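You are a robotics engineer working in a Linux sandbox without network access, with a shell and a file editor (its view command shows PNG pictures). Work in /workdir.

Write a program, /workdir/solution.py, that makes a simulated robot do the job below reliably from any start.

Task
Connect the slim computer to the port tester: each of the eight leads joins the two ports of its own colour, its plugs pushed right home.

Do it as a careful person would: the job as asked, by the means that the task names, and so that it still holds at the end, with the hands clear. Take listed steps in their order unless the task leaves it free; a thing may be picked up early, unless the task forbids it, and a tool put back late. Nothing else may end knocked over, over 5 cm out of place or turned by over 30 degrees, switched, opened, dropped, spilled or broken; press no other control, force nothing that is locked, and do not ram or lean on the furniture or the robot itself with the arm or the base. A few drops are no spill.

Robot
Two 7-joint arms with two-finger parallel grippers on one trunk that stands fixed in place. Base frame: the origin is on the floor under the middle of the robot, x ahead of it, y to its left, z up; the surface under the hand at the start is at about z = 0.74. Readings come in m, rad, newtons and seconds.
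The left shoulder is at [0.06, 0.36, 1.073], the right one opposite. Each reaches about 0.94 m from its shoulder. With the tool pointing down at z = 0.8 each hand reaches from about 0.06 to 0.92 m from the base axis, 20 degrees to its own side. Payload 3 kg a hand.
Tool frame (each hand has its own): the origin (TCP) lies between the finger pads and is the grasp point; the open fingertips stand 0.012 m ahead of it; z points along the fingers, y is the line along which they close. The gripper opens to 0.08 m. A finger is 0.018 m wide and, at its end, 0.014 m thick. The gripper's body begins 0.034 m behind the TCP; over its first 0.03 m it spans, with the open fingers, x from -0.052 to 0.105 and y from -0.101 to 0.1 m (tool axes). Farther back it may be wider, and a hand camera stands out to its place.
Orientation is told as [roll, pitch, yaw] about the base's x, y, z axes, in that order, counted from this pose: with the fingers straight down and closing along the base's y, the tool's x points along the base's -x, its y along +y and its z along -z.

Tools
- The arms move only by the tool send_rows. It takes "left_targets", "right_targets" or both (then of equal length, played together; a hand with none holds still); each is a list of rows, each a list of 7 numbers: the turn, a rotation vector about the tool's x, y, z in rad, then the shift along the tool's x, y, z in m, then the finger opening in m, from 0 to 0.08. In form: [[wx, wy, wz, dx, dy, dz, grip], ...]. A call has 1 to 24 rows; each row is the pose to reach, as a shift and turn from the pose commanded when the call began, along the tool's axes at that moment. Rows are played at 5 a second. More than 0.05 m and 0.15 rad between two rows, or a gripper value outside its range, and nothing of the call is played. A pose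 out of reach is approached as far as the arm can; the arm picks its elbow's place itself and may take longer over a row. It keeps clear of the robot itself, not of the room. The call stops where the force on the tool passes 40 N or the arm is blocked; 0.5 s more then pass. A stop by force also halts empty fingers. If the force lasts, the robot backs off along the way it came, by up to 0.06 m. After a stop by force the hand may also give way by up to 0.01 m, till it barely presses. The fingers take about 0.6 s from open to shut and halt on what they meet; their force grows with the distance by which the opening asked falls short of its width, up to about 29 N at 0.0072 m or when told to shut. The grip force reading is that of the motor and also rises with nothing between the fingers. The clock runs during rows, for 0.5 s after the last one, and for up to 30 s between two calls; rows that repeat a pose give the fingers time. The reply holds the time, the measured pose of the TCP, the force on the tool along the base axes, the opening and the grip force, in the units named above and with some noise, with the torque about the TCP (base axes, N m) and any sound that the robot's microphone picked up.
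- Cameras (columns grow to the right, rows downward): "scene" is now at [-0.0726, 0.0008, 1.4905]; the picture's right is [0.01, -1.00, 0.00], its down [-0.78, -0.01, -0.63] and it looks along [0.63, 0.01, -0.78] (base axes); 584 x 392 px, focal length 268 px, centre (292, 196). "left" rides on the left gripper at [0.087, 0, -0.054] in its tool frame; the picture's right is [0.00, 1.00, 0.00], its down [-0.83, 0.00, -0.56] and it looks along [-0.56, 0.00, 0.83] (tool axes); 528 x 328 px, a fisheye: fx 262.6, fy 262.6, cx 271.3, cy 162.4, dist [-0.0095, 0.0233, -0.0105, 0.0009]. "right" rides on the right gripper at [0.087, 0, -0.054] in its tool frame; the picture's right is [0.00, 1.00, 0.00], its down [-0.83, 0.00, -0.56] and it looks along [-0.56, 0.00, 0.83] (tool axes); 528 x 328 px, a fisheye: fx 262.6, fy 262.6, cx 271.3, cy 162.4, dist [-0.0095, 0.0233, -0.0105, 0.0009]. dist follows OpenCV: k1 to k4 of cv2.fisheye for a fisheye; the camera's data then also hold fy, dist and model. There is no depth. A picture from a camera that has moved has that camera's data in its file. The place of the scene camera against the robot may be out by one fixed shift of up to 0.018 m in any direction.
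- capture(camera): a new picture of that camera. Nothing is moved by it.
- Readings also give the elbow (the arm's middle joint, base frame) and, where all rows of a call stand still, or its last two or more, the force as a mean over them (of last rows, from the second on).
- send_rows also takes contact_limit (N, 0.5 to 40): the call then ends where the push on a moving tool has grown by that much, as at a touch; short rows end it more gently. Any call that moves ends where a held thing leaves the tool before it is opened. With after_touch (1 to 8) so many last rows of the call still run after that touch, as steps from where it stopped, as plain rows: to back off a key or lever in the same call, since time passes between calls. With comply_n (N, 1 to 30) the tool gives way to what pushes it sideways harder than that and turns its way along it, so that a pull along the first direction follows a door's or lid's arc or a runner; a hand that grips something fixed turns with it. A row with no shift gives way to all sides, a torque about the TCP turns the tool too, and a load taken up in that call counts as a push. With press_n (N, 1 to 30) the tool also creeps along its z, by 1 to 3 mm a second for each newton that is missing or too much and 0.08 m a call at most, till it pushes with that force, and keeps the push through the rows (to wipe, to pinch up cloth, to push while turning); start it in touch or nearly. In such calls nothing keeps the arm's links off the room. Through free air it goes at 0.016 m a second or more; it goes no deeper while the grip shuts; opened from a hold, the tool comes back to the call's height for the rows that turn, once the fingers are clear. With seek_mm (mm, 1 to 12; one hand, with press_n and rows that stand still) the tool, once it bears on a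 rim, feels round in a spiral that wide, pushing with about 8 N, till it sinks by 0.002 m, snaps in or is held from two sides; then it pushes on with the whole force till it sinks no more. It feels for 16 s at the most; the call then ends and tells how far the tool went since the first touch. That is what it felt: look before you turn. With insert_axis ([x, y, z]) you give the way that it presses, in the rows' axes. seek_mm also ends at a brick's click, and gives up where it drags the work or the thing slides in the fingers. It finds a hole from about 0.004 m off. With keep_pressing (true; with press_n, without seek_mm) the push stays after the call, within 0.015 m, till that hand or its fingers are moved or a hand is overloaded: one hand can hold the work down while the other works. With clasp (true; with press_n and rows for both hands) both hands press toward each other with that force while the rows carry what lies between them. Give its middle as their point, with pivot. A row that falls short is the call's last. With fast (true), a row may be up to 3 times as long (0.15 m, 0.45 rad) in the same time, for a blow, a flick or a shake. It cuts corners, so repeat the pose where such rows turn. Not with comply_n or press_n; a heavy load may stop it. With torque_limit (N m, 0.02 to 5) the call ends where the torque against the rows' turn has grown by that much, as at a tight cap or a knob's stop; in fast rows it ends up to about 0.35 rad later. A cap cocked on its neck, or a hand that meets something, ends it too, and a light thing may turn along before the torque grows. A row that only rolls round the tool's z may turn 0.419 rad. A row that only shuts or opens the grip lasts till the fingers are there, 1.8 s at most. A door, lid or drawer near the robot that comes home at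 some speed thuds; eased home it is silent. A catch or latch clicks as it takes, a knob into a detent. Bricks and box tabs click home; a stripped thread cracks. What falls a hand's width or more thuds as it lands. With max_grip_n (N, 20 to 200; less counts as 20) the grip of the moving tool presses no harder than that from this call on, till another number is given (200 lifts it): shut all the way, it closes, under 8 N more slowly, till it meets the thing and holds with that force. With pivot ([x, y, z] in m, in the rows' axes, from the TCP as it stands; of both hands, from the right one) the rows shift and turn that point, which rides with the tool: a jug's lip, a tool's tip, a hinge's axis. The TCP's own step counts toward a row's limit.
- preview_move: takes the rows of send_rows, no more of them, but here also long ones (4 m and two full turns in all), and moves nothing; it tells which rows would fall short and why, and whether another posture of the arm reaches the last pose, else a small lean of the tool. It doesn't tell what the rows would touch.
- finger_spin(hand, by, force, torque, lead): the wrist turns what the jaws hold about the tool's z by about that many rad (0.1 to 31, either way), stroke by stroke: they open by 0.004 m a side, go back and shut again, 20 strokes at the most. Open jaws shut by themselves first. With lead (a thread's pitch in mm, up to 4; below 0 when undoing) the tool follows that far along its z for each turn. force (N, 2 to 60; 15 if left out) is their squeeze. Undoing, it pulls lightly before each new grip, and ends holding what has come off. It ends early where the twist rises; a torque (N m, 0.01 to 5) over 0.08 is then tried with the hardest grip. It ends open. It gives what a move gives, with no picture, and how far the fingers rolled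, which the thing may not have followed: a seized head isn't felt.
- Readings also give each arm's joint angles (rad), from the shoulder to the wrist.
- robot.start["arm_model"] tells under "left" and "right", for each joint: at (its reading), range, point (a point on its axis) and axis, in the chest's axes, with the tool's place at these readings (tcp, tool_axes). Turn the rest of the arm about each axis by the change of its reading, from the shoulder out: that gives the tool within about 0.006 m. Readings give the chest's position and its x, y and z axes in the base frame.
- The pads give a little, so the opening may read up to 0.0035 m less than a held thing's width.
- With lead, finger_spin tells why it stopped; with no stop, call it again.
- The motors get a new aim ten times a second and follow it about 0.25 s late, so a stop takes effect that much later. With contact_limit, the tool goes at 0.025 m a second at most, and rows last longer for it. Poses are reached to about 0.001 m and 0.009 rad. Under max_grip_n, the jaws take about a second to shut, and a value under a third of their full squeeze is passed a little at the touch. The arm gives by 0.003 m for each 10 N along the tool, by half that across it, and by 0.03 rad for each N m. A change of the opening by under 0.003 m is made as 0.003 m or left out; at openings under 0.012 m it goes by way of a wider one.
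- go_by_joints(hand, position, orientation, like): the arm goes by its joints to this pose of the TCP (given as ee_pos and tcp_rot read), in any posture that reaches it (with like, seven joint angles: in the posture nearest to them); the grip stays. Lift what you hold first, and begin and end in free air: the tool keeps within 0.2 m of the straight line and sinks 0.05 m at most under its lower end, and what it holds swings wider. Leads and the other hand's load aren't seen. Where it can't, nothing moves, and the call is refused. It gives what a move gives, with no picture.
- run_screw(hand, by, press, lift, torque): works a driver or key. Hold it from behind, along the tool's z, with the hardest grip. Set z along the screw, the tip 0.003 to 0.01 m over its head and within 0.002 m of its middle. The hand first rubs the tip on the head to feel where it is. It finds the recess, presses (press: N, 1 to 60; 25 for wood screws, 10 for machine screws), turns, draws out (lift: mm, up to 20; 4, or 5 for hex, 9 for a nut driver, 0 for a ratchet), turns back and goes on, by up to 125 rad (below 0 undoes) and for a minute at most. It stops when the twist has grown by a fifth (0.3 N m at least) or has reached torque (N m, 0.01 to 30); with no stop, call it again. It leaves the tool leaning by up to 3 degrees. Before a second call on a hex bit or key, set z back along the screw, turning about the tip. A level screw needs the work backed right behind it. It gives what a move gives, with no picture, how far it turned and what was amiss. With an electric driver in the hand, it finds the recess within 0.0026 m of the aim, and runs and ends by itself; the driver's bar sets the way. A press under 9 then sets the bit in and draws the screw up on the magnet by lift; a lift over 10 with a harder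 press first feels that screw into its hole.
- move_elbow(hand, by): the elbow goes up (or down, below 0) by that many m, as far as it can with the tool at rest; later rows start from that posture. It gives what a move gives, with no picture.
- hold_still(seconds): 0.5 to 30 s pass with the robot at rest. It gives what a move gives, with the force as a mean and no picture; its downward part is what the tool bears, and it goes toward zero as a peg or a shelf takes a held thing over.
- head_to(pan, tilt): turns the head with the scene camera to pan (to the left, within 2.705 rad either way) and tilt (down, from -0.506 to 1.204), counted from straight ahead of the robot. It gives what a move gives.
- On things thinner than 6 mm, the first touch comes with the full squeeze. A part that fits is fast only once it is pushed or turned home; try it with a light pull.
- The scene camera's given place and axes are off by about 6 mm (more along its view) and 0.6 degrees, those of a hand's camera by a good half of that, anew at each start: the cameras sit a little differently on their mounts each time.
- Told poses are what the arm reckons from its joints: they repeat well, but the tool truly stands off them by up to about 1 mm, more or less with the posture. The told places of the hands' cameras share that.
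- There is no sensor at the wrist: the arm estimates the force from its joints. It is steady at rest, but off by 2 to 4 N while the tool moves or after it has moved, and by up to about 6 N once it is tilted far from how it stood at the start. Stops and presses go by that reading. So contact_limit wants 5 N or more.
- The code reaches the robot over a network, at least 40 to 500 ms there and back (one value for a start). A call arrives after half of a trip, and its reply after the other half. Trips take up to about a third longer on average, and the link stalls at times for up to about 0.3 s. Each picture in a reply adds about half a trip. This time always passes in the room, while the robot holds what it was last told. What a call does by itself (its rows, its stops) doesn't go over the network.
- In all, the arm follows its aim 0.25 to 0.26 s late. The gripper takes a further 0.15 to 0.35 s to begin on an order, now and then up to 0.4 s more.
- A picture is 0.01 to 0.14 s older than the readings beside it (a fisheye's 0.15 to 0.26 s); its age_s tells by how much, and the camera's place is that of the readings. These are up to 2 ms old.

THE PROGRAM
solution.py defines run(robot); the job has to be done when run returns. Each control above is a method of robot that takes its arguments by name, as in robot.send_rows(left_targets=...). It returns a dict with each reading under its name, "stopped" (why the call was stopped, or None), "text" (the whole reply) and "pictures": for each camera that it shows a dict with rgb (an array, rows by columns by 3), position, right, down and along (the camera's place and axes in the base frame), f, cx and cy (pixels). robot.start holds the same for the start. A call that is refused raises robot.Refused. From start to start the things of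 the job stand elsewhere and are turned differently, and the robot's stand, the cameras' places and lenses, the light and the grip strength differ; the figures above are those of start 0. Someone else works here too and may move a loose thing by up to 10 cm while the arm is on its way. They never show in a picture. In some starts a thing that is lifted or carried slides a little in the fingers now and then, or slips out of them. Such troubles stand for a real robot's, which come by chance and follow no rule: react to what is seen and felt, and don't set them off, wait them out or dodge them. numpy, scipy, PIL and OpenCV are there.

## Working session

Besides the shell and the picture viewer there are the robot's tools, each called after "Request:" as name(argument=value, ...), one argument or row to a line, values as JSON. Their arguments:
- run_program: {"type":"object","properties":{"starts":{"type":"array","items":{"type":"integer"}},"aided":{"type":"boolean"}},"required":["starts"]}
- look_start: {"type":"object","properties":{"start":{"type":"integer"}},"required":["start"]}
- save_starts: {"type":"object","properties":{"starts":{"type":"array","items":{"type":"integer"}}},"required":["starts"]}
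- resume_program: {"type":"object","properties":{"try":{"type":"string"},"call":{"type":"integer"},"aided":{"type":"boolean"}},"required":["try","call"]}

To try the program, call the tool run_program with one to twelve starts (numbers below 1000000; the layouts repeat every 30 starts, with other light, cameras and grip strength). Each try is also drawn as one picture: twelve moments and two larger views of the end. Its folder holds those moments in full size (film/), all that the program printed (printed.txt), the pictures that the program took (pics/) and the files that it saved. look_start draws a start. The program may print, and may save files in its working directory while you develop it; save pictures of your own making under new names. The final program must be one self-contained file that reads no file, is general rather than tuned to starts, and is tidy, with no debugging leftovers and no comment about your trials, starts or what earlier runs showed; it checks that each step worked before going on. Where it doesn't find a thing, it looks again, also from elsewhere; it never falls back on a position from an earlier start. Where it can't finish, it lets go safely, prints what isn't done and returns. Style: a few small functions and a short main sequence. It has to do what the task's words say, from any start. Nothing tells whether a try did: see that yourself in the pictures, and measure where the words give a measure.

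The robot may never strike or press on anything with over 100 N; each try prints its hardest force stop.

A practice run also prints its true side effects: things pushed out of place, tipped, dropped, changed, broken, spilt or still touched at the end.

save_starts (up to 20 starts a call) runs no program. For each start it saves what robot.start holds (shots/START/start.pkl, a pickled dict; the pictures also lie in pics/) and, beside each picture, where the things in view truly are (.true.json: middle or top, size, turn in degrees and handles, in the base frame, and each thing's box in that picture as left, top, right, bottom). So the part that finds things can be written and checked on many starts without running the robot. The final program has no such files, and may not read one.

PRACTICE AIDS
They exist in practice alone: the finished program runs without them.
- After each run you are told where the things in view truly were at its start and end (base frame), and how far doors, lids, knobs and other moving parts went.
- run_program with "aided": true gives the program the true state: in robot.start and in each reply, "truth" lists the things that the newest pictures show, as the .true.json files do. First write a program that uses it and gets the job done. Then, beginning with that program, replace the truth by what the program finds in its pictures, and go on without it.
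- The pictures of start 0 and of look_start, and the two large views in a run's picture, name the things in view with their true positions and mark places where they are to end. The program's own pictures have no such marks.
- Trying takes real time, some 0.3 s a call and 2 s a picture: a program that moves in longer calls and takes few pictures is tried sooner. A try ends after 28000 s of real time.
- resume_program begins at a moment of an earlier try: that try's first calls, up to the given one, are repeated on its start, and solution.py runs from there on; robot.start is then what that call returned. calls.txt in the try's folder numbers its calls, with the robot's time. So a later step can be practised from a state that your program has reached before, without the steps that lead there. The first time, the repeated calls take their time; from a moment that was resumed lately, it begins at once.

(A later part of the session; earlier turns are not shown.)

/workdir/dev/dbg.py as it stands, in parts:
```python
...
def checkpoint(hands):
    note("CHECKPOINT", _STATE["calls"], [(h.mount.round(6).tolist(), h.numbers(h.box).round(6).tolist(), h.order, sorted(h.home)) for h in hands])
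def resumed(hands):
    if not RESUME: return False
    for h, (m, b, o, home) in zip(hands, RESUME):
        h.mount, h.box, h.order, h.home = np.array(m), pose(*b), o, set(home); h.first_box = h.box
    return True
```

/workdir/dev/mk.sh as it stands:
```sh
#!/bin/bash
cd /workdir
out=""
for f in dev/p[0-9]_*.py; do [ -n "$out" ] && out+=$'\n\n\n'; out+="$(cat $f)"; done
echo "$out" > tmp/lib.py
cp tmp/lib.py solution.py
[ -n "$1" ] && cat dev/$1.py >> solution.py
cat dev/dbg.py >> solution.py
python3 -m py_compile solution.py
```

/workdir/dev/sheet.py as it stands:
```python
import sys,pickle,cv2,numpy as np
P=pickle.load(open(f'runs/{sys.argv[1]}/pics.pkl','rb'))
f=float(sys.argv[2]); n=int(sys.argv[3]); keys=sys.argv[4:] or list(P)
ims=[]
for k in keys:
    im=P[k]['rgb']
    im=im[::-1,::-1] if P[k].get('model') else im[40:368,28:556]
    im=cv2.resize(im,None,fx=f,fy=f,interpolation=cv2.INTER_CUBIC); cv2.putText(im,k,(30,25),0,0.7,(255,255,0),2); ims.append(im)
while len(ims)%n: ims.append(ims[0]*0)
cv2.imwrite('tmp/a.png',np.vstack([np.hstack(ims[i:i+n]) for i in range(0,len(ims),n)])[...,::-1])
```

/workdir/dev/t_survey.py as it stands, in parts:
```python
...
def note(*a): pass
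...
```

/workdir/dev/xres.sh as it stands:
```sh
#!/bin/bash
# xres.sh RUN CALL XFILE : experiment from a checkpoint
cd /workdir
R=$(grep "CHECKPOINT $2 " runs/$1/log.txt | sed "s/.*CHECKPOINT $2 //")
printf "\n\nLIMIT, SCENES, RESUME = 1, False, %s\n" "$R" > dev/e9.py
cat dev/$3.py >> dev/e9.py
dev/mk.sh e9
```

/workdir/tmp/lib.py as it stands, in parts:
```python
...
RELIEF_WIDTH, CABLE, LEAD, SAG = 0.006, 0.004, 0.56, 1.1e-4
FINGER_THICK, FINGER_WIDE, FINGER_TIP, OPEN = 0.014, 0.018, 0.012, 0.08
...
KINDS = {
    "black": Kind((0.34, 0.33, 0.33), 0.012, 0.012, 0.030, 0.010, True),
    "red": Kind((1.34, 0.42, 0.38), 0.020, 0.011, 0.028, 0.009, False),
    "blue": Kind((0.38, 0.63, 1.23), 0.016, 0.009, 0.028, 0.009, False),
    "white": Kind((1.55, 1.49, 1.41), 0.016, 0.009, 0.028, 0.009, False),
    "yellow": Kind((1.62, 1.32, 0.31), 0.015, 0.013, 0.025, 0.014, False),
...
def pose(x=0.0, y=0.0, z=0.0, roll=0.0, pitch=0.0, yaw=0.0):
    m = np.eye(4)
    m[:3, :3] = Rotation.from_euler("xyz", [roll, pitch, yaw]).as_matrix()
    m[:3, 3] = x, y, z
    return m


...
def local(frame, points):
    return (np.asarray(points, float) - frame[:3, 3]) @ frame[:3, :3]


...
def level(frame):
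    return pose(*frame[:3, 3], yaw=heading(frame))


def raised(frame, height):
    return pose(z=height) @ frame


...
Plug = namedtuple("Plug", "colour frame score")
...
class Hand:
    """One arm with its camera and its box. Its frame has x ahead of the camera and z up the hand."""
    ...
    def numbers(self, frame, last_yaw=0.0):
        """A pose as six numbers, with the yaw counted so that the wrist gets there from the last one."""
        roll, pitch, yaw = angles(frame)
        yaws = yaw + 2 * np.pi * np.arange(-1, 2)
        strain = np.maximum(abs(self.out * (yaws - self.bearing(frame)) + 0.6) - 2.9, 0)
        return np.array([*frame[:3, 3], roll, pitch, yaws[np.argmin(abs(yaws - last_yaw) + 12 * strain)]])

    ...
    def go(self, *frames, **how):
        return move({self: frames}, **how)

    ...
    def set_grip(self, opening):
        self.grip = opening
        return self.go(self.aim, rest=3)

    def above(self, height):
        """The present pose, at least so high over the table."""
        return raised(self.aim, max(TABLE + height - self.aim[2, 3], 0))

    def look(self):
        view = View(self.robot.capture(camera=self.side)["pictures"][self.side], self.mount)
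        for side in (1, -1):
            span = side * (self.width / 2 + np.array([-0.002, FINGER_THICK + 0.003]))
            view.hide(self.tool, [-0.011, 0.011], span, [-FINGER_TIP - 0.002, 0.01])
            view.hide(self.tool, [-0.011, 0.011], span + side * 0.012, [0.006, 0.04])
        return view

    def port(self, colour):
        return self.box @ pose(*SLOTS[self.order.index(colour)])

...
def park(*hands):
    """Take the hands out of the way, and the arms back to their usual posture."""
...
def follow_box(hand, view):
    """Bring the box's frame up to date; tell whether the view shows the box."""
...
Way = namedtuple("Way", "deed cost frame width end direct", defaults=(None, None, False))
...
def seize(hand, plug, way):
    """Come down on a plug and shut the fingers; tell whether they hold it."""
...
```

```bash
cd /workdir; python3 dev/jobs.py 034_start92 034_start97 034_start98 034_start99 | cut -c1-220; ls runs/034_start92; tail -n3 runs/034_start9*/printed.txt
```

```text
== 034_start92
   20 left 6.0 blaredbluwhiyelgrepinora [-0.2 -0.1 2.3 0.9 7.3 -3.1] [0.6119 0.1107 0.781 0.0042 0.0018 -0.0149] 0.15 [1.0, 0.9, 1.0, 1.0, 1.0, 0.9, 1.0]
   39 right 4.6 blublayelredpinwhioragre [0.7 1.1 -7. -4.9 -0.8 2.1] [0.6008 -0.1856 0.7816 -0.0032 -0.0027 -0.1448] 0.21 [1.0, 0.8, 0.9, 1.0, 1.0, 0.8, 0.9
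   43 table edge [0.2884 -0.0375 0.74 0. 0. 0.] 345.0653
   49 overlap left [-30.2 -32.2 -1.2 10.]
   49 overlap right [-3.2 -44. -0.1 10.]
50 p22 Ryel move 2.41: fit0.82 move(2.67 b36) r5.9 w5.9 put
74 p28 Rgre rake 3.8: fit0.84 rake dn1.6 len0.092
96 p36 Lblu rake 3.8: fit0.86 rake len0.032
118 p44 Lyel rake 3.8: fit0.84 rake len0.097
140 p52 Lyel insert 1.0: fit0.85 roll0.2 insert(1.0 b20) w14.0
149 p54 Ryel insert 0.0: fit0.87 insert(0.0 b20) w14.0 e-0.1/0.0 OK-0.2 e0.8/-0.02 OK0.1
203 p62 Lblu insert 1.0: fit0.77 insert(1.0 b23) <stopped in row 7 (left hand): the force on the tool changed by as much> dn1.6 w14.8
213 p64 Rblu insert 0.0: fit0.89 insert(0.0 b23) w15.1 e-1.3/-0.002 OK0.6 e-0.9/0.0 OK0.7
264 p72 Lgre insert 0.0: fit0.81 insert(0.0 b21) w8.6
273 p74 Rgre insert 0.0: fit0.82 insert(0.0 b21) w8.6 e-0.5/-0.018 ~ OK0.1 e-0.4/0.016 OK1.1
329 p82 Rora insert 1.36: fit0.82 insert(1.0 b21) w8.5
339 p84 Lora insert 0.0: fit0.82 insert(0.0 b21) w8.5 e-0.5/-0.001 OK0.9 e-1.8/-0.055 OK0.9
395 p92 Lwhi insert 0.21: fit0.86 roll0.2 insert(0.21 b39) r5.4 r5.4 w5.4
409 p94 Rwhi insert 0.0: fit0.9 insert(0.0 b23) w15.1 e-1.1/-0.016 ~ OK0.8 e0.8/-0.005 OK0.9
461 p102 Lbla insert 0.0: fit0.89 insert(0.0 b25) w10.6
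470 p104 Rbla insert 0.0: fit0.89 insert(0.0 b25) w10.6 e-1.4/-0.073 OK-0.1 e0.1/-0.012 OK0.6
522 p112 Lpin insert 1.0: fit0.72 insert(1.2 b21) dn1.1 w8.5
531 p114 Rpin insert 0.0: fit0.78 insert(0.0 b21) w8.5 e-0.9/-0.039 OK0.2 e-0.5/0.02 OK0.9
587 p122 Rred insert 0.34: fit0.91 insert(0.39 b39) r5.6 w5.6
599 p124 Lred insert 0.21: fit0.9 insert(0.31 b39) r5.8 w5.8 e-0.7/-0.004 OK0.9 BOXl82[0.2, -0.1, 0.3, 3.9] e-0.6/-0.057 x-7.9 x-7.7 x-8.1 x-10.2 x-8.1 regrip 0.0103 regrip2 0.0103 r5.4 r5.8 w5.8 e-2.1/-0.002 OK0.6
== 034_start97
   20 left 6.0 blaredbluwhiyelgrepinora [0.7 -3.3 1.2 2.6 1.7 -1.3] [0.6682 0.1624 0.7814 0.0015 0.0031 -0.0226] 0.15 [1.0, 0.9, 1.0, 1.0, 1.0, 0.9, 0.9]
   39 right 5.6 blublayelredpinwhioragre [1.4 -1.2 -1.9 2.9 0.4 0.1] [0.6693 -0.1332 0.7821 -0.0013 0.001 -0.0119] 0.15 [1.0, 0.9, 1.0, 1.0, 1.0, 0.9, 0.9]
   43 table edge [0.3388 0.0146 0.74 0. 0. 0.] 416.09485
   49 overlap left [-55.8 -64.1 -0. 10.]
   49 overlap right [-43.5 -60.6 -0.1 10.]
50 p22 Lblu move 2.59: fit0.89 move(2.53 b19 p0.50) w14.9 put
73 p28 Lgre rake 3.8: fit0.82 rake len0.069
94 p36 Lblu insert 0.0: fit0.88 insert(0.0 b23) w14.9
104 p38 Rblu insert 0.0: fit0.89 insert(0.0 b23) w14.9 e-0.2/-0.002 OK0.0 e-0.2/-0.034 OK3.7
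159 p46 Rora insert 1.0: fit0.82 insert(1.0 b21) w8.3
169 p48 Lora insert 0.0: fit0.83 insert(0.0 b21) w8.5 e0.1/-0.035 OK1.4 e-0.5/0.016 OK0.1
225 p56 Lgre insert 1.0: fit0.81 insert(1.0 b21) w8.5
234 p58 Rgre insert 0.0: fit0.82 insert(0.0 b21) w8.6 <thud | stopped in row 5 (right hand): the held thing left the tool; > put
261 p64 Lyel insert 0.0: fit0.87 insert(0.0 b20) w14.0
271 p66 Ryel insert 0.0: fit0.87 insert(0.0 b20) w14.0 e-0.1/0.011 OK-0.7 e-0.7/-0.001 OK0.9
325 p74 Lgre insert 0.8: fit0.81 insert(0.8 b21) w8.5
334 p76 Rgre insert 0.8: fit0.81 rake len0.072 put
361 p84 Lgre move 1.2: fit0.82 move(1.2 b21) w8.5 put
384 p90 Lgre insert 1.6: fit0.81 insert(1.65 b21) w8.5
394 p92 Rgre insert 0.8: fit0.81 insert(0.8 b21) w8.5 e-0.5/0.017 OK0.5 e-0.4/-0.085 OK1.3
449 p100 Lred insert 0.21: fit0.91 insert(0.25 b39) r5.0 r5.2 r5.0 w5.0
466 p102 Rred insert 0.21: fit0.91 insert(0.21 b39) r5.6 w5.6 e-0.7/-0.004 OK0.2 e0.3/-0.01 OK-0.7
519 p110 Lbla insert 0.21: fit0.87 insert(0.21 b41) r5.6 w5.6
531 p112 Rbla insert 0.0: fit0.86 insert(0.0 b25) w10.4 BOXl134[-2.1, -0.5, -1.0, -6.8] e-0.1/0.063 OK1.3 e0.1/-0.051 OK1.1
584 p120 Lpin insert 1.0: fit0.8 insert(1.0 b21) w8.5
594 p122 Rpin insert 0.0: fit0.79 insert(0.0 b21) w8.6 e-0.1/0.031 ~ OK0.7 e0.0/-0.025 OK1.2
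650 p130 Lwhi insert 0.21: fit0.82 insert(0.23 b39) r5.0 r5.2 r5.0 w5.0
667 p132 Rwhi insert 0.0: fit0.83 up[2.6, 1.6] insert(0.0 b23) w14.9 e-0.2/-0.005 OK0.7 e0.7/-0.018 OK0.9
== 034_start98
   20 left 4.6 blaredbluwhiyelgrepinora [3.8 1.6 -2.3 3.8 -5.4 -3.1] [0.7576 0.2257 0.7813 0.0017 0.0029 0.057] 0.12 [1.0, 0.8, 0.9, 1.0, 1.0, 0.8, 0.8]
   39 right 4.6 blublayelredpinwhioragre [3.1 1.5 1.1 -3.5 3.1 -1.5] [0.7562 -0.0801 0.782 0.0016 0.004 0.0826] 0.14 [0.9, 0.8, 0.9, 1.0, 1.0, 1.0, 0.8]
   43 table edge [0.4389 0.0728 0.74 0. 0. 0.] 408.8239
   49 overlap left [-56.4 -26.4 -0.6 10.]
   49 overlap right [-51.4 -39.4 0.6 10.]
50 p22 Lblu move 1.35: fit0.88 move(1.35 b6) w15.2 put
72 p28 Rgre rake 1.8: fit0.8 rake dn1.3 len0.072
93 p36 Rora move 1.55: fit0.83 rake len0.077
114 p44 Lora move 2.38: fit0.85 move(2.38 b1) w8.5 put
135 p50 Lyel rake 3.62: fit0.85 rake dn1.9 len0.094
157 p58 Lyel rake 3.71: fit0.86 rake dn2.5 len0.087
179 p66 Lyel insert 1.0: fit0.87 roll0.2 insert(1.08 b16) w14.3
188 p68 Ryel insert 0.0: fit0.87 insert(0.0 b20) w14.0 e0.6/-0.006 OK-0.3 e0.4/0.002 ~ OK-0.7
243 p76 Rgre insert 1.0: fit0.81 insert(1.15 b14) dn1.1 w8.5
252 p78 Lgre insert 0.0: fit0.81 insert(0.06 b21) w8.5 e1.8/0.121 ~ OK0.7 e-0.6/0.04 ~ OK0.7
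310 p86 Rblu insert 0.71: fit0.9 insert(0.71 b39) r5.5 r5.5 w5.5
325 p88 Lblu insert 0.0: fit0.89 insert(0.0 b23) w15.2 e0.3/0.007 OK1.5 e-1.2/0.001 OK0.2
376 p96 Rora insert 0.1: fit0.83 insert(0.1 b21 p0.17) w8.5
386 p98 Lora insert 0.0: fit0.81 insert(0.0 b21) w8.5 e0.4/0.087 OK0.1 e-0.3/0.002 ~ OK1.0
441 p106 Lred insert 0.21: fit0.91 insert(0.42 b39) r5.7 w5.7
452 p108 Rred insert 0.21: fit0.9 insert(0.59 b39) r5.5 r5.3 w5.3 e-1.1/-0.002 OK1.0 e-0.3/0.011 ~ OK0.2
507 p116 Lpin insert 0.12: fit0.78 insert(0.06 b25) w8.5
516 p118 Rpin insert 0.0: fit0.8 insert(0.0 b21) w8.5 e-0.1/0.07 OK0.5 e-0.1/0.138 OK0.1
571 p126 Rwhi insert 1.0: fit0.88 insert(0.71 b39) r5.3 r5.3 w5.3
585 p128 Lwhi insert 0.21: fit0.84 insert(0.21 b39) r5.5 r5.5 w5.5 e0.6/0.01 OK0.7 e-1.2/0.011 OK1.3
642 p136 Lbla insert 0.21: fit0.88 insert(0.21 b41) r6.0 w6.0
653 p138 Rbla insert 0.0: fit0.83 insert(0.0 b25) w10.8 e-0.4/-0.071 ~ OK0.8 e1.0/0.201 ~ OK0.5
== 034_start99
   20 left 5.3 blaredbluwhiyelgrepinora [-0.7 0.8 0.1 1.1 -0.4 2.9] [0.728 0.2267 0.7811 0.0017 0.0019 0.0075] 0.18 [1.0, 0.9, 1.0, 0.9, 1.0, 1.0, 1.0]
   39 right 4.0 blublayelredpinwhioragre [2.8 -0.5 -9.7 -7.1 -3.8 5.3] [0.7553 -0.0755 0.7818 0.0023 -0.0079 0.0226] 0.28 [1.0, 0.9, 1.0, 1.0, 1.0, 1.0, 0.9
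   43 table edge [0.4376 0.0756 0.74 0. 0. 0.] 414.61108
   49 overlap left [-31.1 -30.4 -1. 10.]
   49 overlap right [-53.1 -49.9 0.5 10.]
50 p22 Lblu rake 3.8: fit0.86 rake len0.072
72 p30 Rgre rake 3.8: fit0.8 rake <stopped in row 7 (right hand): the force on the tool changed by as muc> dn2.9 len0.064
94 p38 Rora move 2.38: fit0.78 up[2.5, 2.1] move(2.63 b1) w8.7 put
117 p44 Lora insert 0.0: fit0.81 insert(0.0 b21) w8.7
126 p46 Rora insert 0.0: fit0.82 insert(0.0 b21) w8.7 e-1.1/0.032 ~ OK0.3 e-1.0/0.068 OK0.4
184 p54 Rgre insert 1.0: fit0.8 insert(1.0 b21) w8.4
194 p56 Lgre insert 0.0: fit0.82 insert(0.45 b28) w8.4 e-1.4/0.076 OK1.4 e-1.4/0.041 ~ OK0.7
250 p64 Rred insert 1.0: fit0.9 insert(1.0 b23) w18.9
260 p66 Lred insert 0.03: fit0.91 insert(0.03 b19) w18.9 e-0.8/0.002 OK0.9 e-0.9/-0.005 ~ OK0.1
310 p74 Lyel insert 1.12: fit0.83 insert(1.06 b24) w13.9
320 p76 Ryel insert 0.21: fit0.88 insert(0.44 b36) r5.9 w5.9 e-1.2/-0.0 ~ OK-0.0 e-0.9/0.001 OK0.2
376 p84 Lblu insert 0.81: fit0.9 insert(0.91 b30) w14.9
385 p86 Rblu insert 0.0: fit0.89 insert(0.0 b23) w14.9 e-1.0/0.002 OK0.4 regrip 0.0084 regrip2 0.0081 r5.6 w5.6 e-2.4/-0.001 OK0.7
455 p96 Lpin insert 0.0: fit0.79 insert(0.0 b21) w8.4
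465 p98 Rpin insert 0.0: fit0.79 insert(0.0 b21) w8.4 e-0.8/-0.011 OK0.1 e-0.9/0.016 ~ OK1.1
520 p106 Lwhi insert 0.21: fit0.89 roll0.2 insert(0.21 b39) r5.3 r5.3 w5.3
535 p108 Rwhi insert 0.0: fit0.88 insert(0.0 b23) w15.2 e-1.1/-0.018 OK0.3 e0.4/-0.001 OK0.5
586 p116 Lbla insert 0.21: fit0.84 insert(0.21 b41) r5.6 w5.6
597 p118 Rbla insert 0.0: fit0.86 insert(0.0 b25) w10.5 e-0.4/-0.041 OK0.3 e-1.7/0.132 OK1.4
calls.txt
e024.jpg
e030.jpg
e038.jpg
e046.jpg
e054.jpg
e056.jpg
e064.jpg
e066.jpg
e074.jpg
e076.jpg
e084.jpg
e086.jpg
e094.jpg
e096.jpg
e104.jpg
e106.jpg
e114.jpg
e116.jpg
e124.jpg
e126.jpg
film
film.png
log.txt
pics
pics.pkl
printed.txt
s022.jpg
s028.jpg
s036.jpg
s044.jpg
s052.jpg
s062.jpg
s072.jpg
s082.jpg
s092.jpg
s102.jpg
s112.jpg
s122.jpg
s140.jpg
solution.py
==> runs/034_start92/printed.txt <==

==> runs/034_start97/printed.txt <==

==> runs/034_start98/printed.txt <==

==> runs/034_start99/printed.txt <==
```

View /workdir/runs/034_start98/film.png

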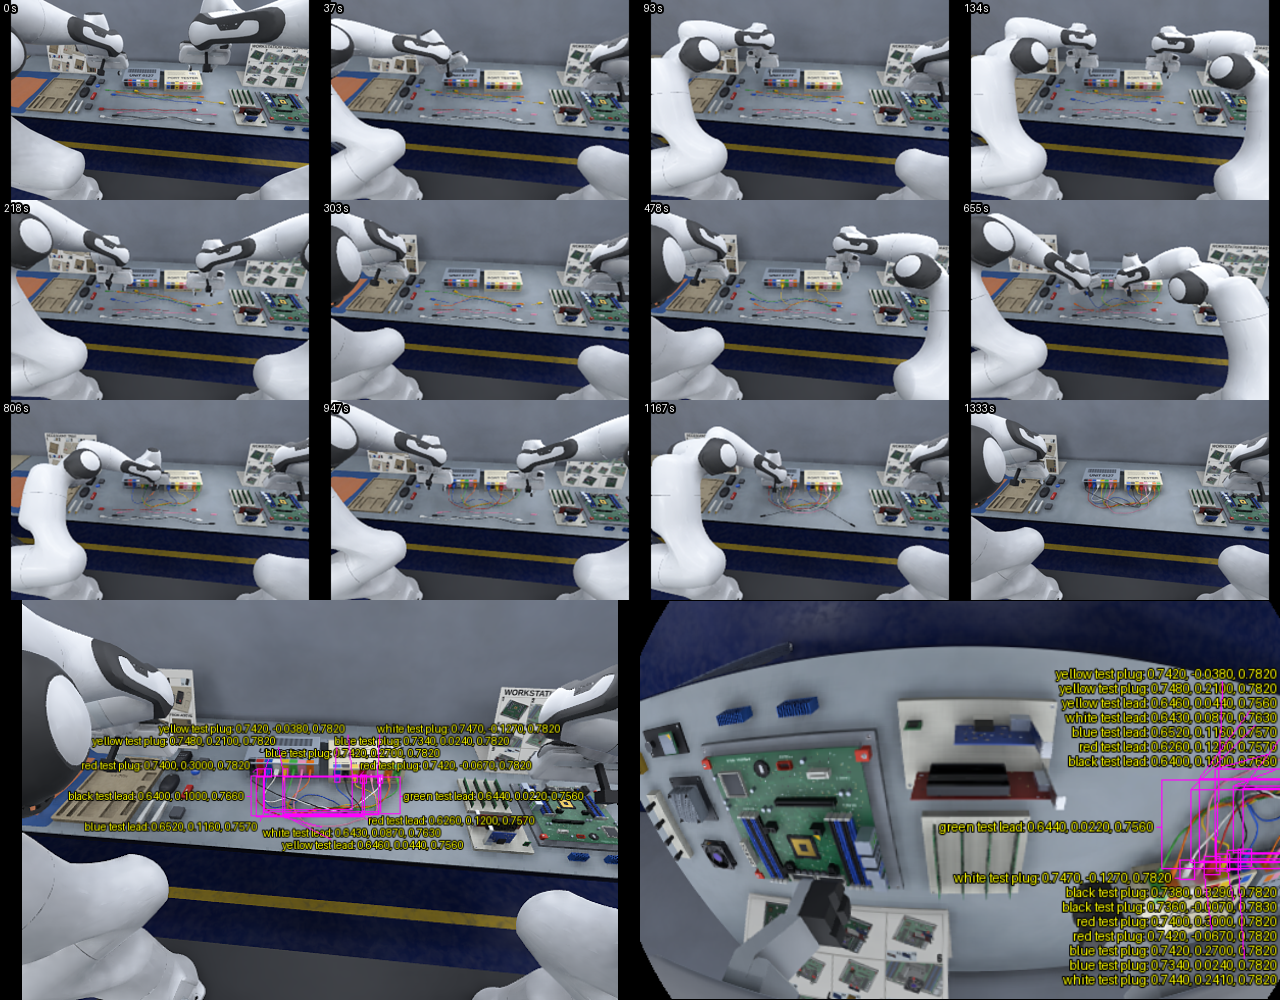

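```bash
cd /workdir; ls runs/034_start98/film; tail -n 30 runs/034_start98/log.txt | cut -c1-200; tail -3 runs/034_start98/calls.txt | cut -c1-300
```

```text
00_0s.png
01_37s.png
02_93s.png
03_134s.png
04_218s.png
05_303s.png
06_478s.png
07_655s.png
08_806s.png
09_947s.png
10_1167s.png
11_1333s.png
[673 t=1265 p141]    push -6.0 [-7.4  0.   0.4] [-3.8 -0.5 -1.6] 0.006 0
[674 t=1267 p141]    push -4.0 [-6.4  0.3  0.5] [-6.7 -0.7 -2.2] 0.006 0
[675 t=1268 p141]    push -2.0 [-5.  -0.   0.4] [-9.1 -0.7 -2.1] 0.006 0
[676 t=1269 p141]    push 0.0 [-4.   0.1  0.3] [-13.1  -0.5  -1. ] 0.006 0
[677 t=1270 p141]    reply: heard: snap
[677 t=1270 p141]    push 2.0 [-1.2 -0.   0.6] [-8.  -1.1 -2.9] 0.006 0
[678 t=1272 p141]    push 4.0 [0.7 0.1 0.2] [-10.3  -0.5  -1.4] 0.006 0
[679 t=1273 p141]    push 6.0 [ 0.8 -0.  -0. ] [-19.3  -0.    1.5] 0.006 1
[680 t=1275 p141] pushed left black (0, 0) 0.8 heard: snap
[682 t=1280 p141]    off [ 0.8  0.1 -2.1]
[686 t=1288 p142] box right 132 [ 0.4  0.2 -0.6  0.1 -0.6  2.1] 0.92
[686 t=1288 p142]    edge 1.0 0.201 0.09
[688 t=1292 p142]    push -12.0 [-12.4   0.1   0.8] [ 2.9  0.4 -0.8] 0.0108 0
[689 t=1293 p142]    push -10.0 [-10.5  -0.1   0.6] [ 2.1  0.2 -1.5] 0.0108 0
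[690 t=1295 p142]    push -8.0 [-8.5 -0.4  0.3] [ 1.2  0.1 -1.4] 0.0108 0
[691 t=1296 p142]    push -6.0 [-7.4 -0.4  0.5] [-1.4 -0.7 -3. ] 0.0108 0
[692 t=1297 p142]    push -4.0 [-6.5 -0.8  0.1] [-4.7 -1.7 -2.5] 0.0108 0
[693 t=1299 p142]    push -2.0 [-4.5 -0.4  0.1] [-8.  -3.1 -0.9] 0.0108 0
[694 t=1300 p142]    push -0.0 [-4.  -0.4  0.5] [-10.2  -3.4  -2.4] 0.0108 0
[695 t=1301 p142]    push 2.0 [-3.3 -0.5  0.5] [-12.5  -3.1  -1.1] 0.0108 0
[696 t=1303 p142]    reply: heard: snap
[696 t=1303 p142]    push 3.6 [ 0.4 -0.4  0.3] [-7.3 -2.6 -2.2] 0.0108 0
[697 t=1304 p142]    push 5.6 [ 0.5 -0.4  0.3] [-14.8  -3.1  -0.5] 0.0108 1
[698 t=1305 p142] pushed right black (0, 0) 0.5 heard: snap
[700 t=1309 p142]    off [2.8 0.4 0.3]
[702 t=1319 p142] CHECKPOINT 702 [([0.003835, 0.001629, -0.002311, 0.003808, -0.005394, -0.003122], [0.757878, 0.225776, 0.781354, 0.001248, 0.00048, 0.055791], ['black', 'red', 'blue', 'white', 'yell
[708 t=1326 p146] box left 120 [-0.2 -0.2  0.3 -0.1  0.2  0.1] 0.95
[708 t=1326 p146] box right 146 [-0.6 -0.1  0.2  0.2 -0.4 -2. ] 0.88
[708 t=1326 p146] overlap left [-8.7 13.7 -0.3 23.7]
[708 t=1326 p146] overlap right [16.1 16.1  0.3 26.1]
707 1326.7 s capture
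708 1327.3 s capture
709 1333.2 s send_rows
```

```bash
cd /workdir; grep -H -o -E "heard: [a-z, ]+" runs/0[123]*/log.txt | sed 's/runs.//; s/.log.txt//' | grep -v "heard: snap$" | sort | uniq -c
```

```text
      6 011_start37:heard: pop
      3 011_start37:heard: snap 
      4 012_start67:heard: pop
      4 012_start67:heard: snap 
      1 013_start68:heard: thud 
      1 017_start64:heard: thud
      1 018_start66:heard: pop
      1 021_start60:heard: pop
      1 021_start60:heard: pop 
      2 023_start60:heard: pop
      1 025_start90:heard: pop
      2 029_start91:heard: thud 
      1 034_start97:heard: thud 
```

```bash
cd /workdir; grep -n -B12 -A25 "thud" runs/034_start97/log.txt | cut -c1-230 | grep -v "  end " | head -70; grep -n "JOB right red" -A110 runs/034_start92/log.txt | cut -c1-200 | grep -v "  end " | sed -n 1,110p
```

```text
212-[228 t=327 p57]    joints [-0.168  0.143  0.234  2.615  0.665  0.447  1.047]
213-[229 t=327 p58] fit green 0.81 [0.5413 0.2923 0.7437] [0.     0.004  1.6463] 3.0 [-1.3 -1.2]
214-[229 t=327 p58] WAY ('insert', 1.0, 0.01, array([-0.021 ,  0.0103,  0.    ]))
215-[232 t=333 p58] down [-0.2 -0.4  0.9 -3.  -2.   0.7] [-1.1  0.4  2.3] [ 0.216  0.496 -0.026  2.382  0.04   0.262  1.801]
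216-[233 t=334 p58] took left green 0.0085 [ 0.0215 -0.0109 -0.      0.002 ] [-3.1  0.5  2.9]
217-[234 t=336 p58] JOB right green insert 0.0
218-[235 t=339 p58]    joints [-0.78   0.428  0.684  2.313  0.035  0.565  1.29 ]
219-[237 t=341 p59]    joints [-0.571  0.688  0.569  1.855 -0.093  0.749  1.422]
220-[238 t=341 p60] fit green 0.82 [ 0.6282 -0.3287  0.7447] [-0.      0.0028 -1.5199] 0.0 [-0.3 -0.2]
221-[238 t=341 p60] WAY ('insert', 0.0, 0.01, array([-0.021 ,  0.0085,  0.    ]))
222-[242 t=348 p60] down [-0.2 -0.4 -0.5  2.  -2.   0.9] [-0.1 -0.1  0.1] [-0.147  0.648  0.211  2.094 -0.312  0.428  1.827]
223-[243 t=349 p60] took right green 0.0086 [ 0.0212 -0.0082 -0.002   0.002 ] [0.2 0.1 0. ]
224:[245 t=352 p60]    reply: heard: thud | stopped in row 5 (right hand): the held thing left the tool; the commanded pose is now the measured one
225-[247 t=356 p60] put [ 0.4891  0.2035  0.7564  0.     -0.002   1.5708] [-0.7  0.  -0.1 -2.   2.  -2.8] 0.0085
226-[254 t=372 p60] CHECKPOINT 254 [([0.000651, -0.003338, 0.001173, 0.002586, 0.00167, -0.00132], [0.668365, 0.162063, 0.781393, -0.000189, 0.000867, -0.023547], ['black', 'red', 'blue', 'white', 'yellow', 'green', 'pink', 'orang
227-[260 t=378 p64] box left 193 [-0.3  0.1  0.2 -0.2 -0.4 -0.3] 0.94
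228-[260 t=378 p64] box right 161 [-0.3  0.1  0.2 -0.9 -0.2 -0.4] 0.85
229-[260 t=378 p64] overlap left [-62.1 -12.2  -0.3  10. ]
230-[260 t=378 p64] overlap right [-60.7 -69.8   0.   10. ]
243-[261 t=382 p64] JOB left yellow insert 0.0
244-[262 t=386 p64]    joints [-0.63   0.422  0.571  2.274  0.161  0.541  1.335]
245-[264 t=387 p65]    joints [-0.799  0.154  0.749  2.655  0.494  0.438  1.059]
246-[265 t=387 p66] fit yellow 0.87 [0.5315 0.3255 0.7461] [-0.0034  0.0368  1.5475] 0.4 [-0.4  0.5]
247-[265 t=387 p66] WAY ('insert', 0.0, 0.015, array([-0.02 ,  0.007,  0.   ]))
248-[269 t=394 p66] down [-0.9  0.1  0.2 -0.   5.   2.5] [-0.4 -1.4  0.1] [-0.002  0.48   0.087  2.433 -0.159  0.232  1.78 ]
249-[270 t=395 p66] took left yellow 0.014 [ 0.0209 -0.0071  0.     -0.005 ] [-0.3 -1.6  0.3]
547:[587 t=888 p122] JOB right red insert 0.34
548-[588 t=892 p122]    joints [-0.752 -0.113  0.717  2.897  0.843  0.501  0.723]
549-[590 t=894 p123]    joints [-0.805  0.216  0.707  2.576  0.34   0.463  1.124]
550-[591 t=894 p124] fit red 0.91 [ 0.4356 -0.3402  0.7461] [-0.0061  0.0223 -1.5055] 1.1 [0.6 1.2]
551-[591 t=894 p124] WAY ('insert', 0.39, 0.006, array([-0.039,  0.008,  0.   ]))
552-[595 t=901 p124] down [ 0.2  0.1  0.3  2.  -0.  -0.5] [-1.6  0.6  3.9] [ 0.047  0.36   0.042  2.726 -0.278  0.056  1.869]
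553-[598 t=906 p124]    relief 0.0056
554-[598 t=906 p124] took right red 0.0056 [ 0.0375 -0.0085 -0.002   0.    ] [-2.2  0.7  2.6]
555-[599 t=907 p124] JOB left red insert 0.21
556-[600 t=911 p124]    joints [-1.707 -0.571  1.815  2.567  1.272  0.901  0.656]
557-[602 t=913 p125]    joints [-1.141 -0.541  1.398  2.923  1.367  0.845  0.593]
558-[603 t=913 p126] fit red 0.9 [0.4131 0.2883 0.7443] [-0.0219  0.0211  1.5605] 0.3 [-1.2 -0.6]
559-[603 t=913 p126] WAY ('insert', 0.31, 0.006, array([-0.039,  0.008,  0.   ]))
560-[606 t=918 p126] down [-0.2 -0.2 -0.2  2.  -0.  -0.5] [0.3 0.  0.3] [-1.478 -0.831  2.105  2.604  1.534  0.691  0.848]
561-[609 t=923 p126]    relief 0.0058
562-[609 t=923 p126] took left red 0.0058 [ 0.0375 -0.008  -0.002   0.    ] [-0.2 -1.3 -0.1]
563-[613 t=929 p127] box right 96 [ 0.5  0.   0.4  1.1 -0.8  1.2] 0.58
564-[613 t=929 p127]    edge -0.7 -0.004 0.01
565-[615 t=933 p127]    push -11.0 [-11.6  -0.    0.3] [-2.8 -0.5  0.7] 0.0054 0
566-[616 t=934 p127]    push -9.0 [-9.   0.4  0.4] [-2.5 -0.2  0.8] 0.0054 0
567-[617 t=935 p127]    push -7.0 [-7.7  0.9  0.4] [-4.6 -0.4  1.5] 0.0054 0
568-[618 t=936 p127]    push -5.0 [-6.4  0.1  0.1] [-7.6 -0.3  2.1] 0.0054 0
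569-[619 t=937 p127]    push -3.0 [-5.9  0.1  0.2] [-9.9 -0.9  1.7] 0.0054 0
570-[620 t=938 p127]    push -1.0 [-4.1  0.1 -0.1] [-11.6  -1.4   1.9] 0.0054 0
571-[621 t=939 p127]    push 1.0 [-3.8 -0.  -0.1] [-14.1   0.1   2.7] 0.0054 0
572-[622 t=940 p127]    push 3.0 [-3.3 -0.1 -0. ] [-15.9   0.5   1.9] 0.0054 0
573-[623 t=941 p127]    reply: heard: snap
574-[623 t=941 p127]    push 5.0 [0.8 0.  0.2] [-12.9  -0.4   1.1] 0.0054 0
575-[624 t=942 p127]    push 7.0 [ 0.9  0.3 -0.3] [-18.7  -2.6   3.5] 0.0054 0
576-[625 t=943 p127] pushed right red (0, 0) 0.9 heard: snap
577-[627 t=947 p127]    off [-1.5 -0.2 -0.8]
578-[630 t=952 p128] box left 82 [ 0.2 -0.1  0.3  1.9  2.2  3.9] 0.89
579-[630 t=952 p128]    edge -0.6 -0.057 0.03
580-[632 t=956 p128]    push -11.0 [-10.9  -0.3  -0.7] [-0.3 -0.3 -0.8] 0.0052 0
581-[633 t=957 p128]    push -9.0 [-9.8 -0.4 -0.9] [-3.  -0.7 -0.8] 0.0052 0
582-[634 t=958 p128]    push -7.0 [-8.4 -0.1 -0.2] [-6.6  0.5 -2.4] 0.0052 0
583-[635 t=959 p128]    push -5.0 [-8.   0.1 -0. ] [-10.4   1.1  -1.7] 0.0052 0
584-[636 t=960 p128]    push -3.0 [-7.9 -0.2 -0.3] [-16.5   1.5  -0.9] 0.0052 0
585-[637 t=961 p128] pushed left red (0, 0) -7.9 
586-[639 t=962 p129]    push -11.0 [-11.   -0.3  -0.3] [-0.1  0.2 -2.1] 0.0052 0
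587-[640 t=963 p129]    push -9.0 [-9.2 -0.1 -0.5] [-2.1  0.1 -1.4] 0.0052 0
588-[641 t=964 p129]    push -7.0 [-8.6 -0.  -0.2] [-3.2  0.2 -2.1] 0.0052 0
589-[642 t=965 p129]    push -5.0 [-7.8 -0.2 -0.3] [-7.8  0.8 -1.5] 0.0052 0
590-[643 t=966 p129]    push -3.0 [-7.7 -0.2 -0.4] [-15.2   1.7  -0.2] 0.0052 0
591-[644 t=967 p129] pushed left red (0, 0.0015) -7.7 
592-[646 t=969 p130]    push -11.0 [-11.1   0.1  -0.6] [ 1.1  0.4 -1.8] 0.0052 0
593-[647 t=970 p130]    push -9.0 [-9.4 -0.2 -0.4] [-1.8  0.7 -1.1] 0.0052 0
594-[648 t=971 p130]    push -7.0 [-8.5 -0.3 -0.5] [-5.4  1.3 -1. ] 0.0052 0
595-[649 t=972 p130]    push -5.0 [-8.3 -0.3 -0.4] [-9.   1.7 -1.5] 0.0052 0
596-[650 t=973 p130]    push -3.0 [-8.1 -0.5 -0.8] [-15.2   2.3  -0.9] 0.005 0
597-[651 t=974 p130] pushed left red (0, -0.0015) -8.1 
598-[653 t=975 p131]    push -11.0 [-10.6   0.   -0.3] [-1.4  2.4 -1.5] 0.0052 0
599-[654 t=976 p131]    push -9.0 [-10.5  -0.3  -0.6] [-6.1  2.2 -0.6] 0.0052 0
600-[655 t=977 p131]    push -7.0 [-10.3  -0.5  -0.5] [-8.7  1.7 -1.2] 0.0052 0
601-[656 t=978 p131]    push -5.0 [-10.2  -1.6  -0.7] [-14.3  -0.2  -0.4] 0.0052 0
602-[657 t=979 p131] pushed left red (0.0015, 0) -10.2 
603-[659 t=981 p132]    push -11.0 [-11.1  -0.3  -0.6] [ 0.1  0.8 -0.3] 0.0052 0
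604-[660 t=982 p132]    push -9.0 [-9.6 -0.3 -0.6] [-2.4  0.4  0.1] 0.0052 0
605-[661 t=983 p132]    push -7.0 [-8.6 -0.1 -0.5] [-5.8  1.7  0.2] 0.0052 0
606-[662 t=984 p132]    push -5.0 [-8.3  0.  -0.3] [-9.4  1.8 -0.4] 0.0052 0
607-[663 t=985 p132]    push -3.0 [-8.1  0.  -0.6] [-15.3   2.3   0.1] 0.0052 0
608-[664 t=986 p132] pushed left red (-0.0015, 0) -8.1 
609-[673 t=1004 p133] regrip 0.0103 0.0052 [-0.2 -0.2 -0.8  1.2 -6.3  0.9] [ 0.6 -0.5  3.8] [ 0.463  0.389  0.377  2.22   1.726  0.414 -0.831] [-1.637 -0.311  2.094  2.588  1.721  0.871 -2.552]
610-[678 t=1013 p134] regrip2 0.0103 0.0 [ 0.463  0.391  0.377  2.22   1.728  0.414 -0.831]
611-[682 t=1018 p135]    relief 0.0054
612-[685 t=1022 p135]    relief 0.0058
613-[685 t=1022 p135] took left red 0.0058 [ 0.0375 -0.0069  0.0016 -0.0018] [-0.5  1.8 -0.2]
614-[691 t=1037 p136] box left 90 [ 0.1  0.2 -0.2  0.5 -0.4 -0.8] 0.88
615-[691 t=1037 p136]    edge -2.1 -0.002 0.01
616-[693 t=1040 p136]    push -11.0 [-11.   -0.2  -0.6] [0.1 0.2 0.4] 0.0058 0
617-[694 t=1041 p136]    push -9.0 [-8.9  0.1 -0.6] [-0.2  0.4  0.6] 0.0058 0
618-[695 t=1042 p136]    push -7.0 [-7.7 -0.4 -0.7] [-2.7 -0.1  1.4] 0.0058 0
619-[696 t=1043 p136]    push -5.0 [-6.6 -0.5 -0.4] [-5.3 -0.1  1.3] 0.0058 0
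620-[697 t=1044 p136]    push -3.0 [-6.2 -0.7 -0.3] [-7.6  0.4  0.9] 0.0058 0
621-[698 t=1045 p136]    push -1.0 [-4.3 -1.  -0.1] [-10.7   1.    1.6] 0.0058 0
622-[699 t=1046 p136]    push 1.0 [-3.6 -0.7 -0.2] [-13.7  -0.1   1.8] 0.0058 0
623-[700 t=1047 p136]    reply: heard: snap
624-[700 t=1047 p136]    push 3.0 [ 0.4 -0.7 -0. ] [-8.6 -0.9  0.3] 0.0058 0
625-[701 t=1048 p136]    push 5.0 [ 0.6 -0.4 -0.4] [-15.6   1.4   1.8] 0.0058 0
626-[702 t=1049 p136] pushed left red (0, 0) 0.6 heard: snap
627-[704 t=1053 p136]    off [ 0.5 -0.1 -0.6]
628-[705 t=1056 p136] CHECKPOINT 705 [([-0.00018, -8.7e-05, 0.00227, 0.000888, 0.007346, -0.003097], [0.611625, 0.1109, 0.78039, 0.00825, 0.002411, -0.013284], ['black', 'red', 'blue', 'white', 'yello
629-[711 t=1062 p140] box left 137 [-0.2  0.1 -0.2 -3.3  0.3 -3.6] 0.99
630-[711 t=1062 p140] box right 111 [-0.3  0.3 -0.3  1.5  0.  -0.9] 0.8
631-[711 t=1062 p140] overlap left [-66.1 -16.5  -1.3  10. ]
632-[711 t=1062 p140] overlap right [-15.  -81.5  -0.2  10. ]
```

```bash
cd /workdir; cat > dev/x4.py <<'EOF'


def top_views(hand):
    for yaw, y in ((-hand.out * np.pi / 2, hand.out * 0.05), (-hand.out * np.pi / 2, -hand.out * 0.04), (hand.out * np.pi / 2, -hand.out * 0.05)):
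        ok = hand.go(hand.above(0.17), level(hand.box) @ pose(-0.004, y, 0.11, yaw=yaw), rest=2)
        v = hand.look()
        note("view", hand.side, ok, hand.joints)
        follow_box(hand, v)
        note("BOXAT", hand.side, hand.numbers(hand.box).tolist())
    park(hand)


def run(robot):
    hands = left, right = Hand(robot, "left"), Hand(robot, "right")
    left.other, right.other = right, left
    resumed(hands)
    for hand in hands:
        hand.set_grip(OPEN)
        top_views(hand)
    for hand, colours in ((left, ("black", "white", "green")), (right, ("red", "white", "orange", "blue"))):
        for colour in colours:
            plug = Plug(colour, hand.port(colour), 1)
            back = KINDS[colour].body + FINGER_WIDE / 2 + 0.002
            way = Way("insert", 0, plug.frame @ pose(-back, 0, FINGER_TIP - 0.005), RELIEF_WIDTH, direct=True)
            hand.heard = ""
            if seize(hand, plug, way):
                for i in range(12):
                    hand.go(hand.aim @ pose(-0.001), rest=1)
                    note("pull", colour, np.round(local(hand.port(colour), (hand.tool @ hand.held.frame)[:3, 3]) * 1000, 1), hand.force, hand.width, hand.heard)
                    if "pop" in hand.heard:
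                        break
                hand.go(hand.tool, rest=1)
            hand.set_grip(0.016)
            hand.held = None
            hand.go(raised(hand.aim, 0.024), step=0.004)
        hand.set_grip(OPEN)
        top_views(hand)
    checkpoint(hands)
EOF
dev/xres.sh 034_start98 702 x4
```

```text
(no output)
```

Request:
resume_program(
  try="034_start98",
  call=702,
)

```text
start 98: the program ran to its end; ended at 1632 s after 170 calls; force stops 0; side effects: none; picture: runs/035_start98/film.png
truly, at the start (base frame, m): black test lead middle [0.496, 0.045, 0.744]; black test plug middle [0.493, 0.346, 0.746], turned 6.0 degrees; black test plug middle [0.487, -0.254, 0.746], turned -175.0 degrees; red test lead middle [0.562, 0.148, 0.742]; red test plug middle [0.538, 0.449, 0.745], turned 5.0 degrees; red test plug middle [0.586, -0.154, 0.745], turned -175.0 degrees; blue test lead middle [0.666, 0.108, 0.742]; blue test plug middle [0.678, 0.411, 0.744], turned -2.0 degrees; blue test plug middle [0.654, -0.194, 0.744], turned 178.0 degrees; white test lead middle [0.498, 0.123, 0.743]; white test plug middle [0.48, 0.421, 0.744], turned -3.0 degrees; white test plug middle [0.509, -0.177, 0.744], turned 175.0 degrees; yellow test lead middle [0.694, -0.041, 0.743]; yellow test plug middle [0.727, 0.259, 0.746], turned -12.0 degrees; yellow test plug middle [0.664, -0.343, 0.746], turned 174.0 degrees; green test lead middle [0.701, 0.174, 0.743]
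truly, at the end (base frame, m): black test lead middle [0.618, 0.092, 0.758]; black test plug middle [0.691, 0.336, 0.75], turned -102.0 degrees; black test plug middle [0.736, -0.008, 0.782], turned -85.0 degrees; red test lead middle [0.621, 0.117, 0.752]; red test plug middle [0.74, 0.3, 0.782], turned -87.0 degrees; red test plug middle [0.733, -0.072, 0.779], turned -78.0 degrees; blue test lead middle [0.653, 0.112, 0.756]; blue test plug middle [0.742, 0.27, 0.782], turned -87.0 degrees; blue test plug middle [0.726, 0.022, 0.754], turned -49.0 degrees; white test lead middle [0.621, 0.08, 0.753]; white test plug middle [0.734, 0.245, 0.745], turned -104.0 degrees; white test plug middle [0.731, -0.138, 0.749], turned -103.0 degrees; yellow test lead middle [0.645, 0.044, 0.755]; yellow test plug middle [0.748, 0.211, 0.782], turned -87.0 degrees; yellow test plug middle [0.742, -0.038, 0.782], turned -84.0 degrees; green test lead middle [0.64, 0.024, 0.753]
```

```bash
cd /workdir; grep -v -E "BOXAT|joints" runs/035_start98/log.txt | cut -c1-170 | awk '/pull/ && !/pop/ {next} {print}' | head -90; python3 dev/sheet.py 035_start98 1 3 0 1 2 6 7 8 3 4 5 9 10 11
```

```text
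[3 t=1325 p1] view left True [-0.414  0.78   0.67   1.569 -0.552  0.991 -1.084]
[3 t=1325 p1] box left 99 [ 0.2 -0.1 -0.2 -2.3  1.4 -0.4] 0.47
[5 t=1328 p2] view left True [-0.244  0.843  0.654  1.45  -0.557  1.037 -0.983]
[5 t=1328 p2] box left 28 [ -1.9  -0.   -0.5  -0.  -12.    6. ] 0.59
[8 t=1336 p3] view left True [ 0.141  0.733  0.148  1.461 -0.119  0.951  1.946]
[8 t=1336 p3] box left 100 [-0.  -0.   0.3  3.1  1.1 -0.4] 0.55
[12 t=1347 p4] view right True [-0.173  0.911  0.698  1.358 -0.609  1.087 -1.037]
[12 t=1347 p4] box right 115 [-0.2 -0.5  0.1 -3.6 -0.1 -4.6] 0.5
[14 t=1350 p5] view right True [ 0.017  0.997  0.672  1.176 -0.606  1.157 -0.958]
[14 t=1350 p5] box right 25 [ -1.2  32.7  -2.8  10.3  12.1 -16.1] 0.0
[17 t=1358 p6] view right True [ 0.326  0.901  0.185  1.168 -0.164  1.086  2.011]
[17 t=1358 p6] box right 96 [ 0.3  0.2 -0.   1.6  0.5  0.9] 0.42
[22 t=1373 p6] down [-0.3  0.2  0.4  1.9 -2.9 -1. ] [-0.3  0.6 -0.4] [-0.079  0.724  0.134  1.787 -0.154  0.641  0.199]
[25 t=1379 p6]    relief 0.006
[25 t=1379 p6] took left black 0.006 [ 0.0395 -0.0073  0.0011 -0.0011] [-5.3 -0.4  0. ]
[33 t=1390 p6]    reply: heard: pop
[33 t=1390 p6] pull black [-7.4 -0.4  0.1] [-0.4  0.9 -0.4] 0.006 heard: pop
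[39 t=1401 p6] down [ 0.8  0.5  0.8 -0.1 -0.9  8. ] [-0.2  0.1  0.3] [ 0.056  0.768  0.14   1.702 -0.157  0.684  0.34 ]
[42 t=1407 p6]    relief 0.0057
[42 t=1407 p6] took left white 0.0057 [ 0.0375 -0.0071 -0.0009 -0.0001] [-2.9 -0.4  0.8]
[50 t=1417 p6]    reply: heard: pop
[50 t=1417 p6] pull white [-7.1  0.6  0.1] [-1.1  0.1  0.3] 0.0057 heard: pop
[56 t=1429 p6] down [0.3 0.4 0.9 0.9 2.1 6. ] [ 0.6  0.  -0.3] [ 0.143  0.819  0.141  1.607 -0.155  0.733  0.417]
[59 t=1435 p6]    relief 0.0087
[59 t=1435 p6] took left green 0.0087 [ 0.0355 -0.0077 -0.0009 -0.0021] [ 0.1 -0.3 -0.5]
[70 t=1448 p7]    reply: heard: pop
[70 t=1448 p7] pull green [-9.1  0.8  0.3] [-0.5  1.5 -0.4] 0.0087 heard: pop
[76 t=1461 p8] view left True [-0.234  0.7    0.429  1.588 -0.337  0.927 -1.203]
[76 t=1461 p8] box left 38 [ -1.5   0.4  -0.1  -1.3 -11.  -14.4] 0.55
[78 t=1464 p9] view left True [-0.087  0.768  0.429  1.471 -0.353  0.977 -1.08 ]
[78 t=1464 p9] box left 24 [-0.8 -0.  -0.5 -3.  -8.6 12. ] 0.42
[81 t=1472 p10] view left True [ 0.337  0.731 -0.105  1.457  0.094  0.958  1.834]
[81 t=1472 p10] box left 99 [-0.3  0.  -0.2 -1.1  1.3 -0.3] 0.47
[87 t=1490 p10] down [0.4 0.2 0.1 2.5 0.5 1.7] [ 2.3  1.6 -0.1] [ 0.222  0.92   0.248  1.44  -0.265  0.817  0.475]
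[90 t=1496 p10]    relief 0.006
[90 t=1496 p10] took right red 0.006 [ 0.0375 -0.0061 -0.0005  0.0005] [-4.3  0.3 -0.5]
[100 t=1510 p10]    reply: heard: pop
[100 t=1510 p10] pull red [-8.1  0.1  2.1] [ 2.1  1.9 -0.1] 0.006 heard: pop
[106 t=1521 p10] down [ 0.1 -0.3 -0.4 -1.5 -2.5 -3.3] [2.3 1.1 1.6] [ 0.129  0.866  0.248  1.543 -0.272  0.766  0.412]
[109 t=1526 p10]    relief 0.006
[109 t=1526 p10] took right white 0.006 [ 0.0375 -0.0059  0.0014 -0.0025] [-3.5 -0.8  2.3]
[118 t=1538 p10]    reply: heard: pop
[118 t=1538 p10] pull white [-7.4 -0.9  2. ] [2.6 1.2 1.1] 0.006 heard: pop
[124 t=1550 p10] down [-0.3 -0.4 -0.  -1.5 -0.5 -5.3] [3.4 1.3 0.3] [ 0.094  0.85   0.234  1.571 -0.257  0.754  0.363]
[127 t=1556 p10]    relief 0.009
[127 t=1556 p10] took right orange 0.009 [ 0.0355 -0.0071  0.0015  0.0005] [ 1.8  0.9 -0.2]
[139 t=1571 p11]    reply: heard: pop
[139 t=1571 p11] pull orange [-9.9 -0.8  0.4] [2.6 0.  0. ] 0.009 heard: pop
[145 t=1584 p11] down [ 0.4 -0.4 -0.5 -1.5 -0.5 -3.3] [ 2.3  2.4 -0.6] [ 0.353  1.044  0.262  1.208 -0.283  0.927  0.583]
[148 t=1589 p11]    relief 0.006
[148 t=1589 p11] took right blue 0.006 [ 0.0375 -0.006   0.0015 -0.0005] [-2.5  2.  -1.3]
[157 t=1601 p11]    reply: heard: pop
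[157 t=1601 p11] pull blue [-7.4 -0.6  1.7] [ 2.3  0.4 -1.1] 0.006 heard: pop
[163 t=1614 p12] view right True [-0.072  0.852  0.538  1.372 -0.461  1.04  -1.101]
[163 t=1614 p12] box right 99 [-0.4  0.   0.1 -1.5 -0.8 -1. ] 0.44
[165 t=1616 p13] view right True [ 0.099  0.948  0.524  1.189 -0.466  1.117 -1.011]
[165 t=1616 p13] box right 16 [ 13.1 113.9  -3.3  -1.7   6.1 -84.2] 0.0
[168 t=1624 p14] view right True [ 0.438  0.888  0.012  1.175 -0.01   1.077  1.943]
[168 t=1624 p14] box right 94 [ 0.6 -0.3 -0.2  0.7 -1.1  1. ] 0.4
[170 t=1632 p14] CHECKPOINT 170 [([0.003835, 0.001629, -0.002311, 0.003808, -0.005394, -0.003122], [0.757726, 0.22569, 0.781247, 0.001022, 0.004188, 0.054653], ['black', 
```

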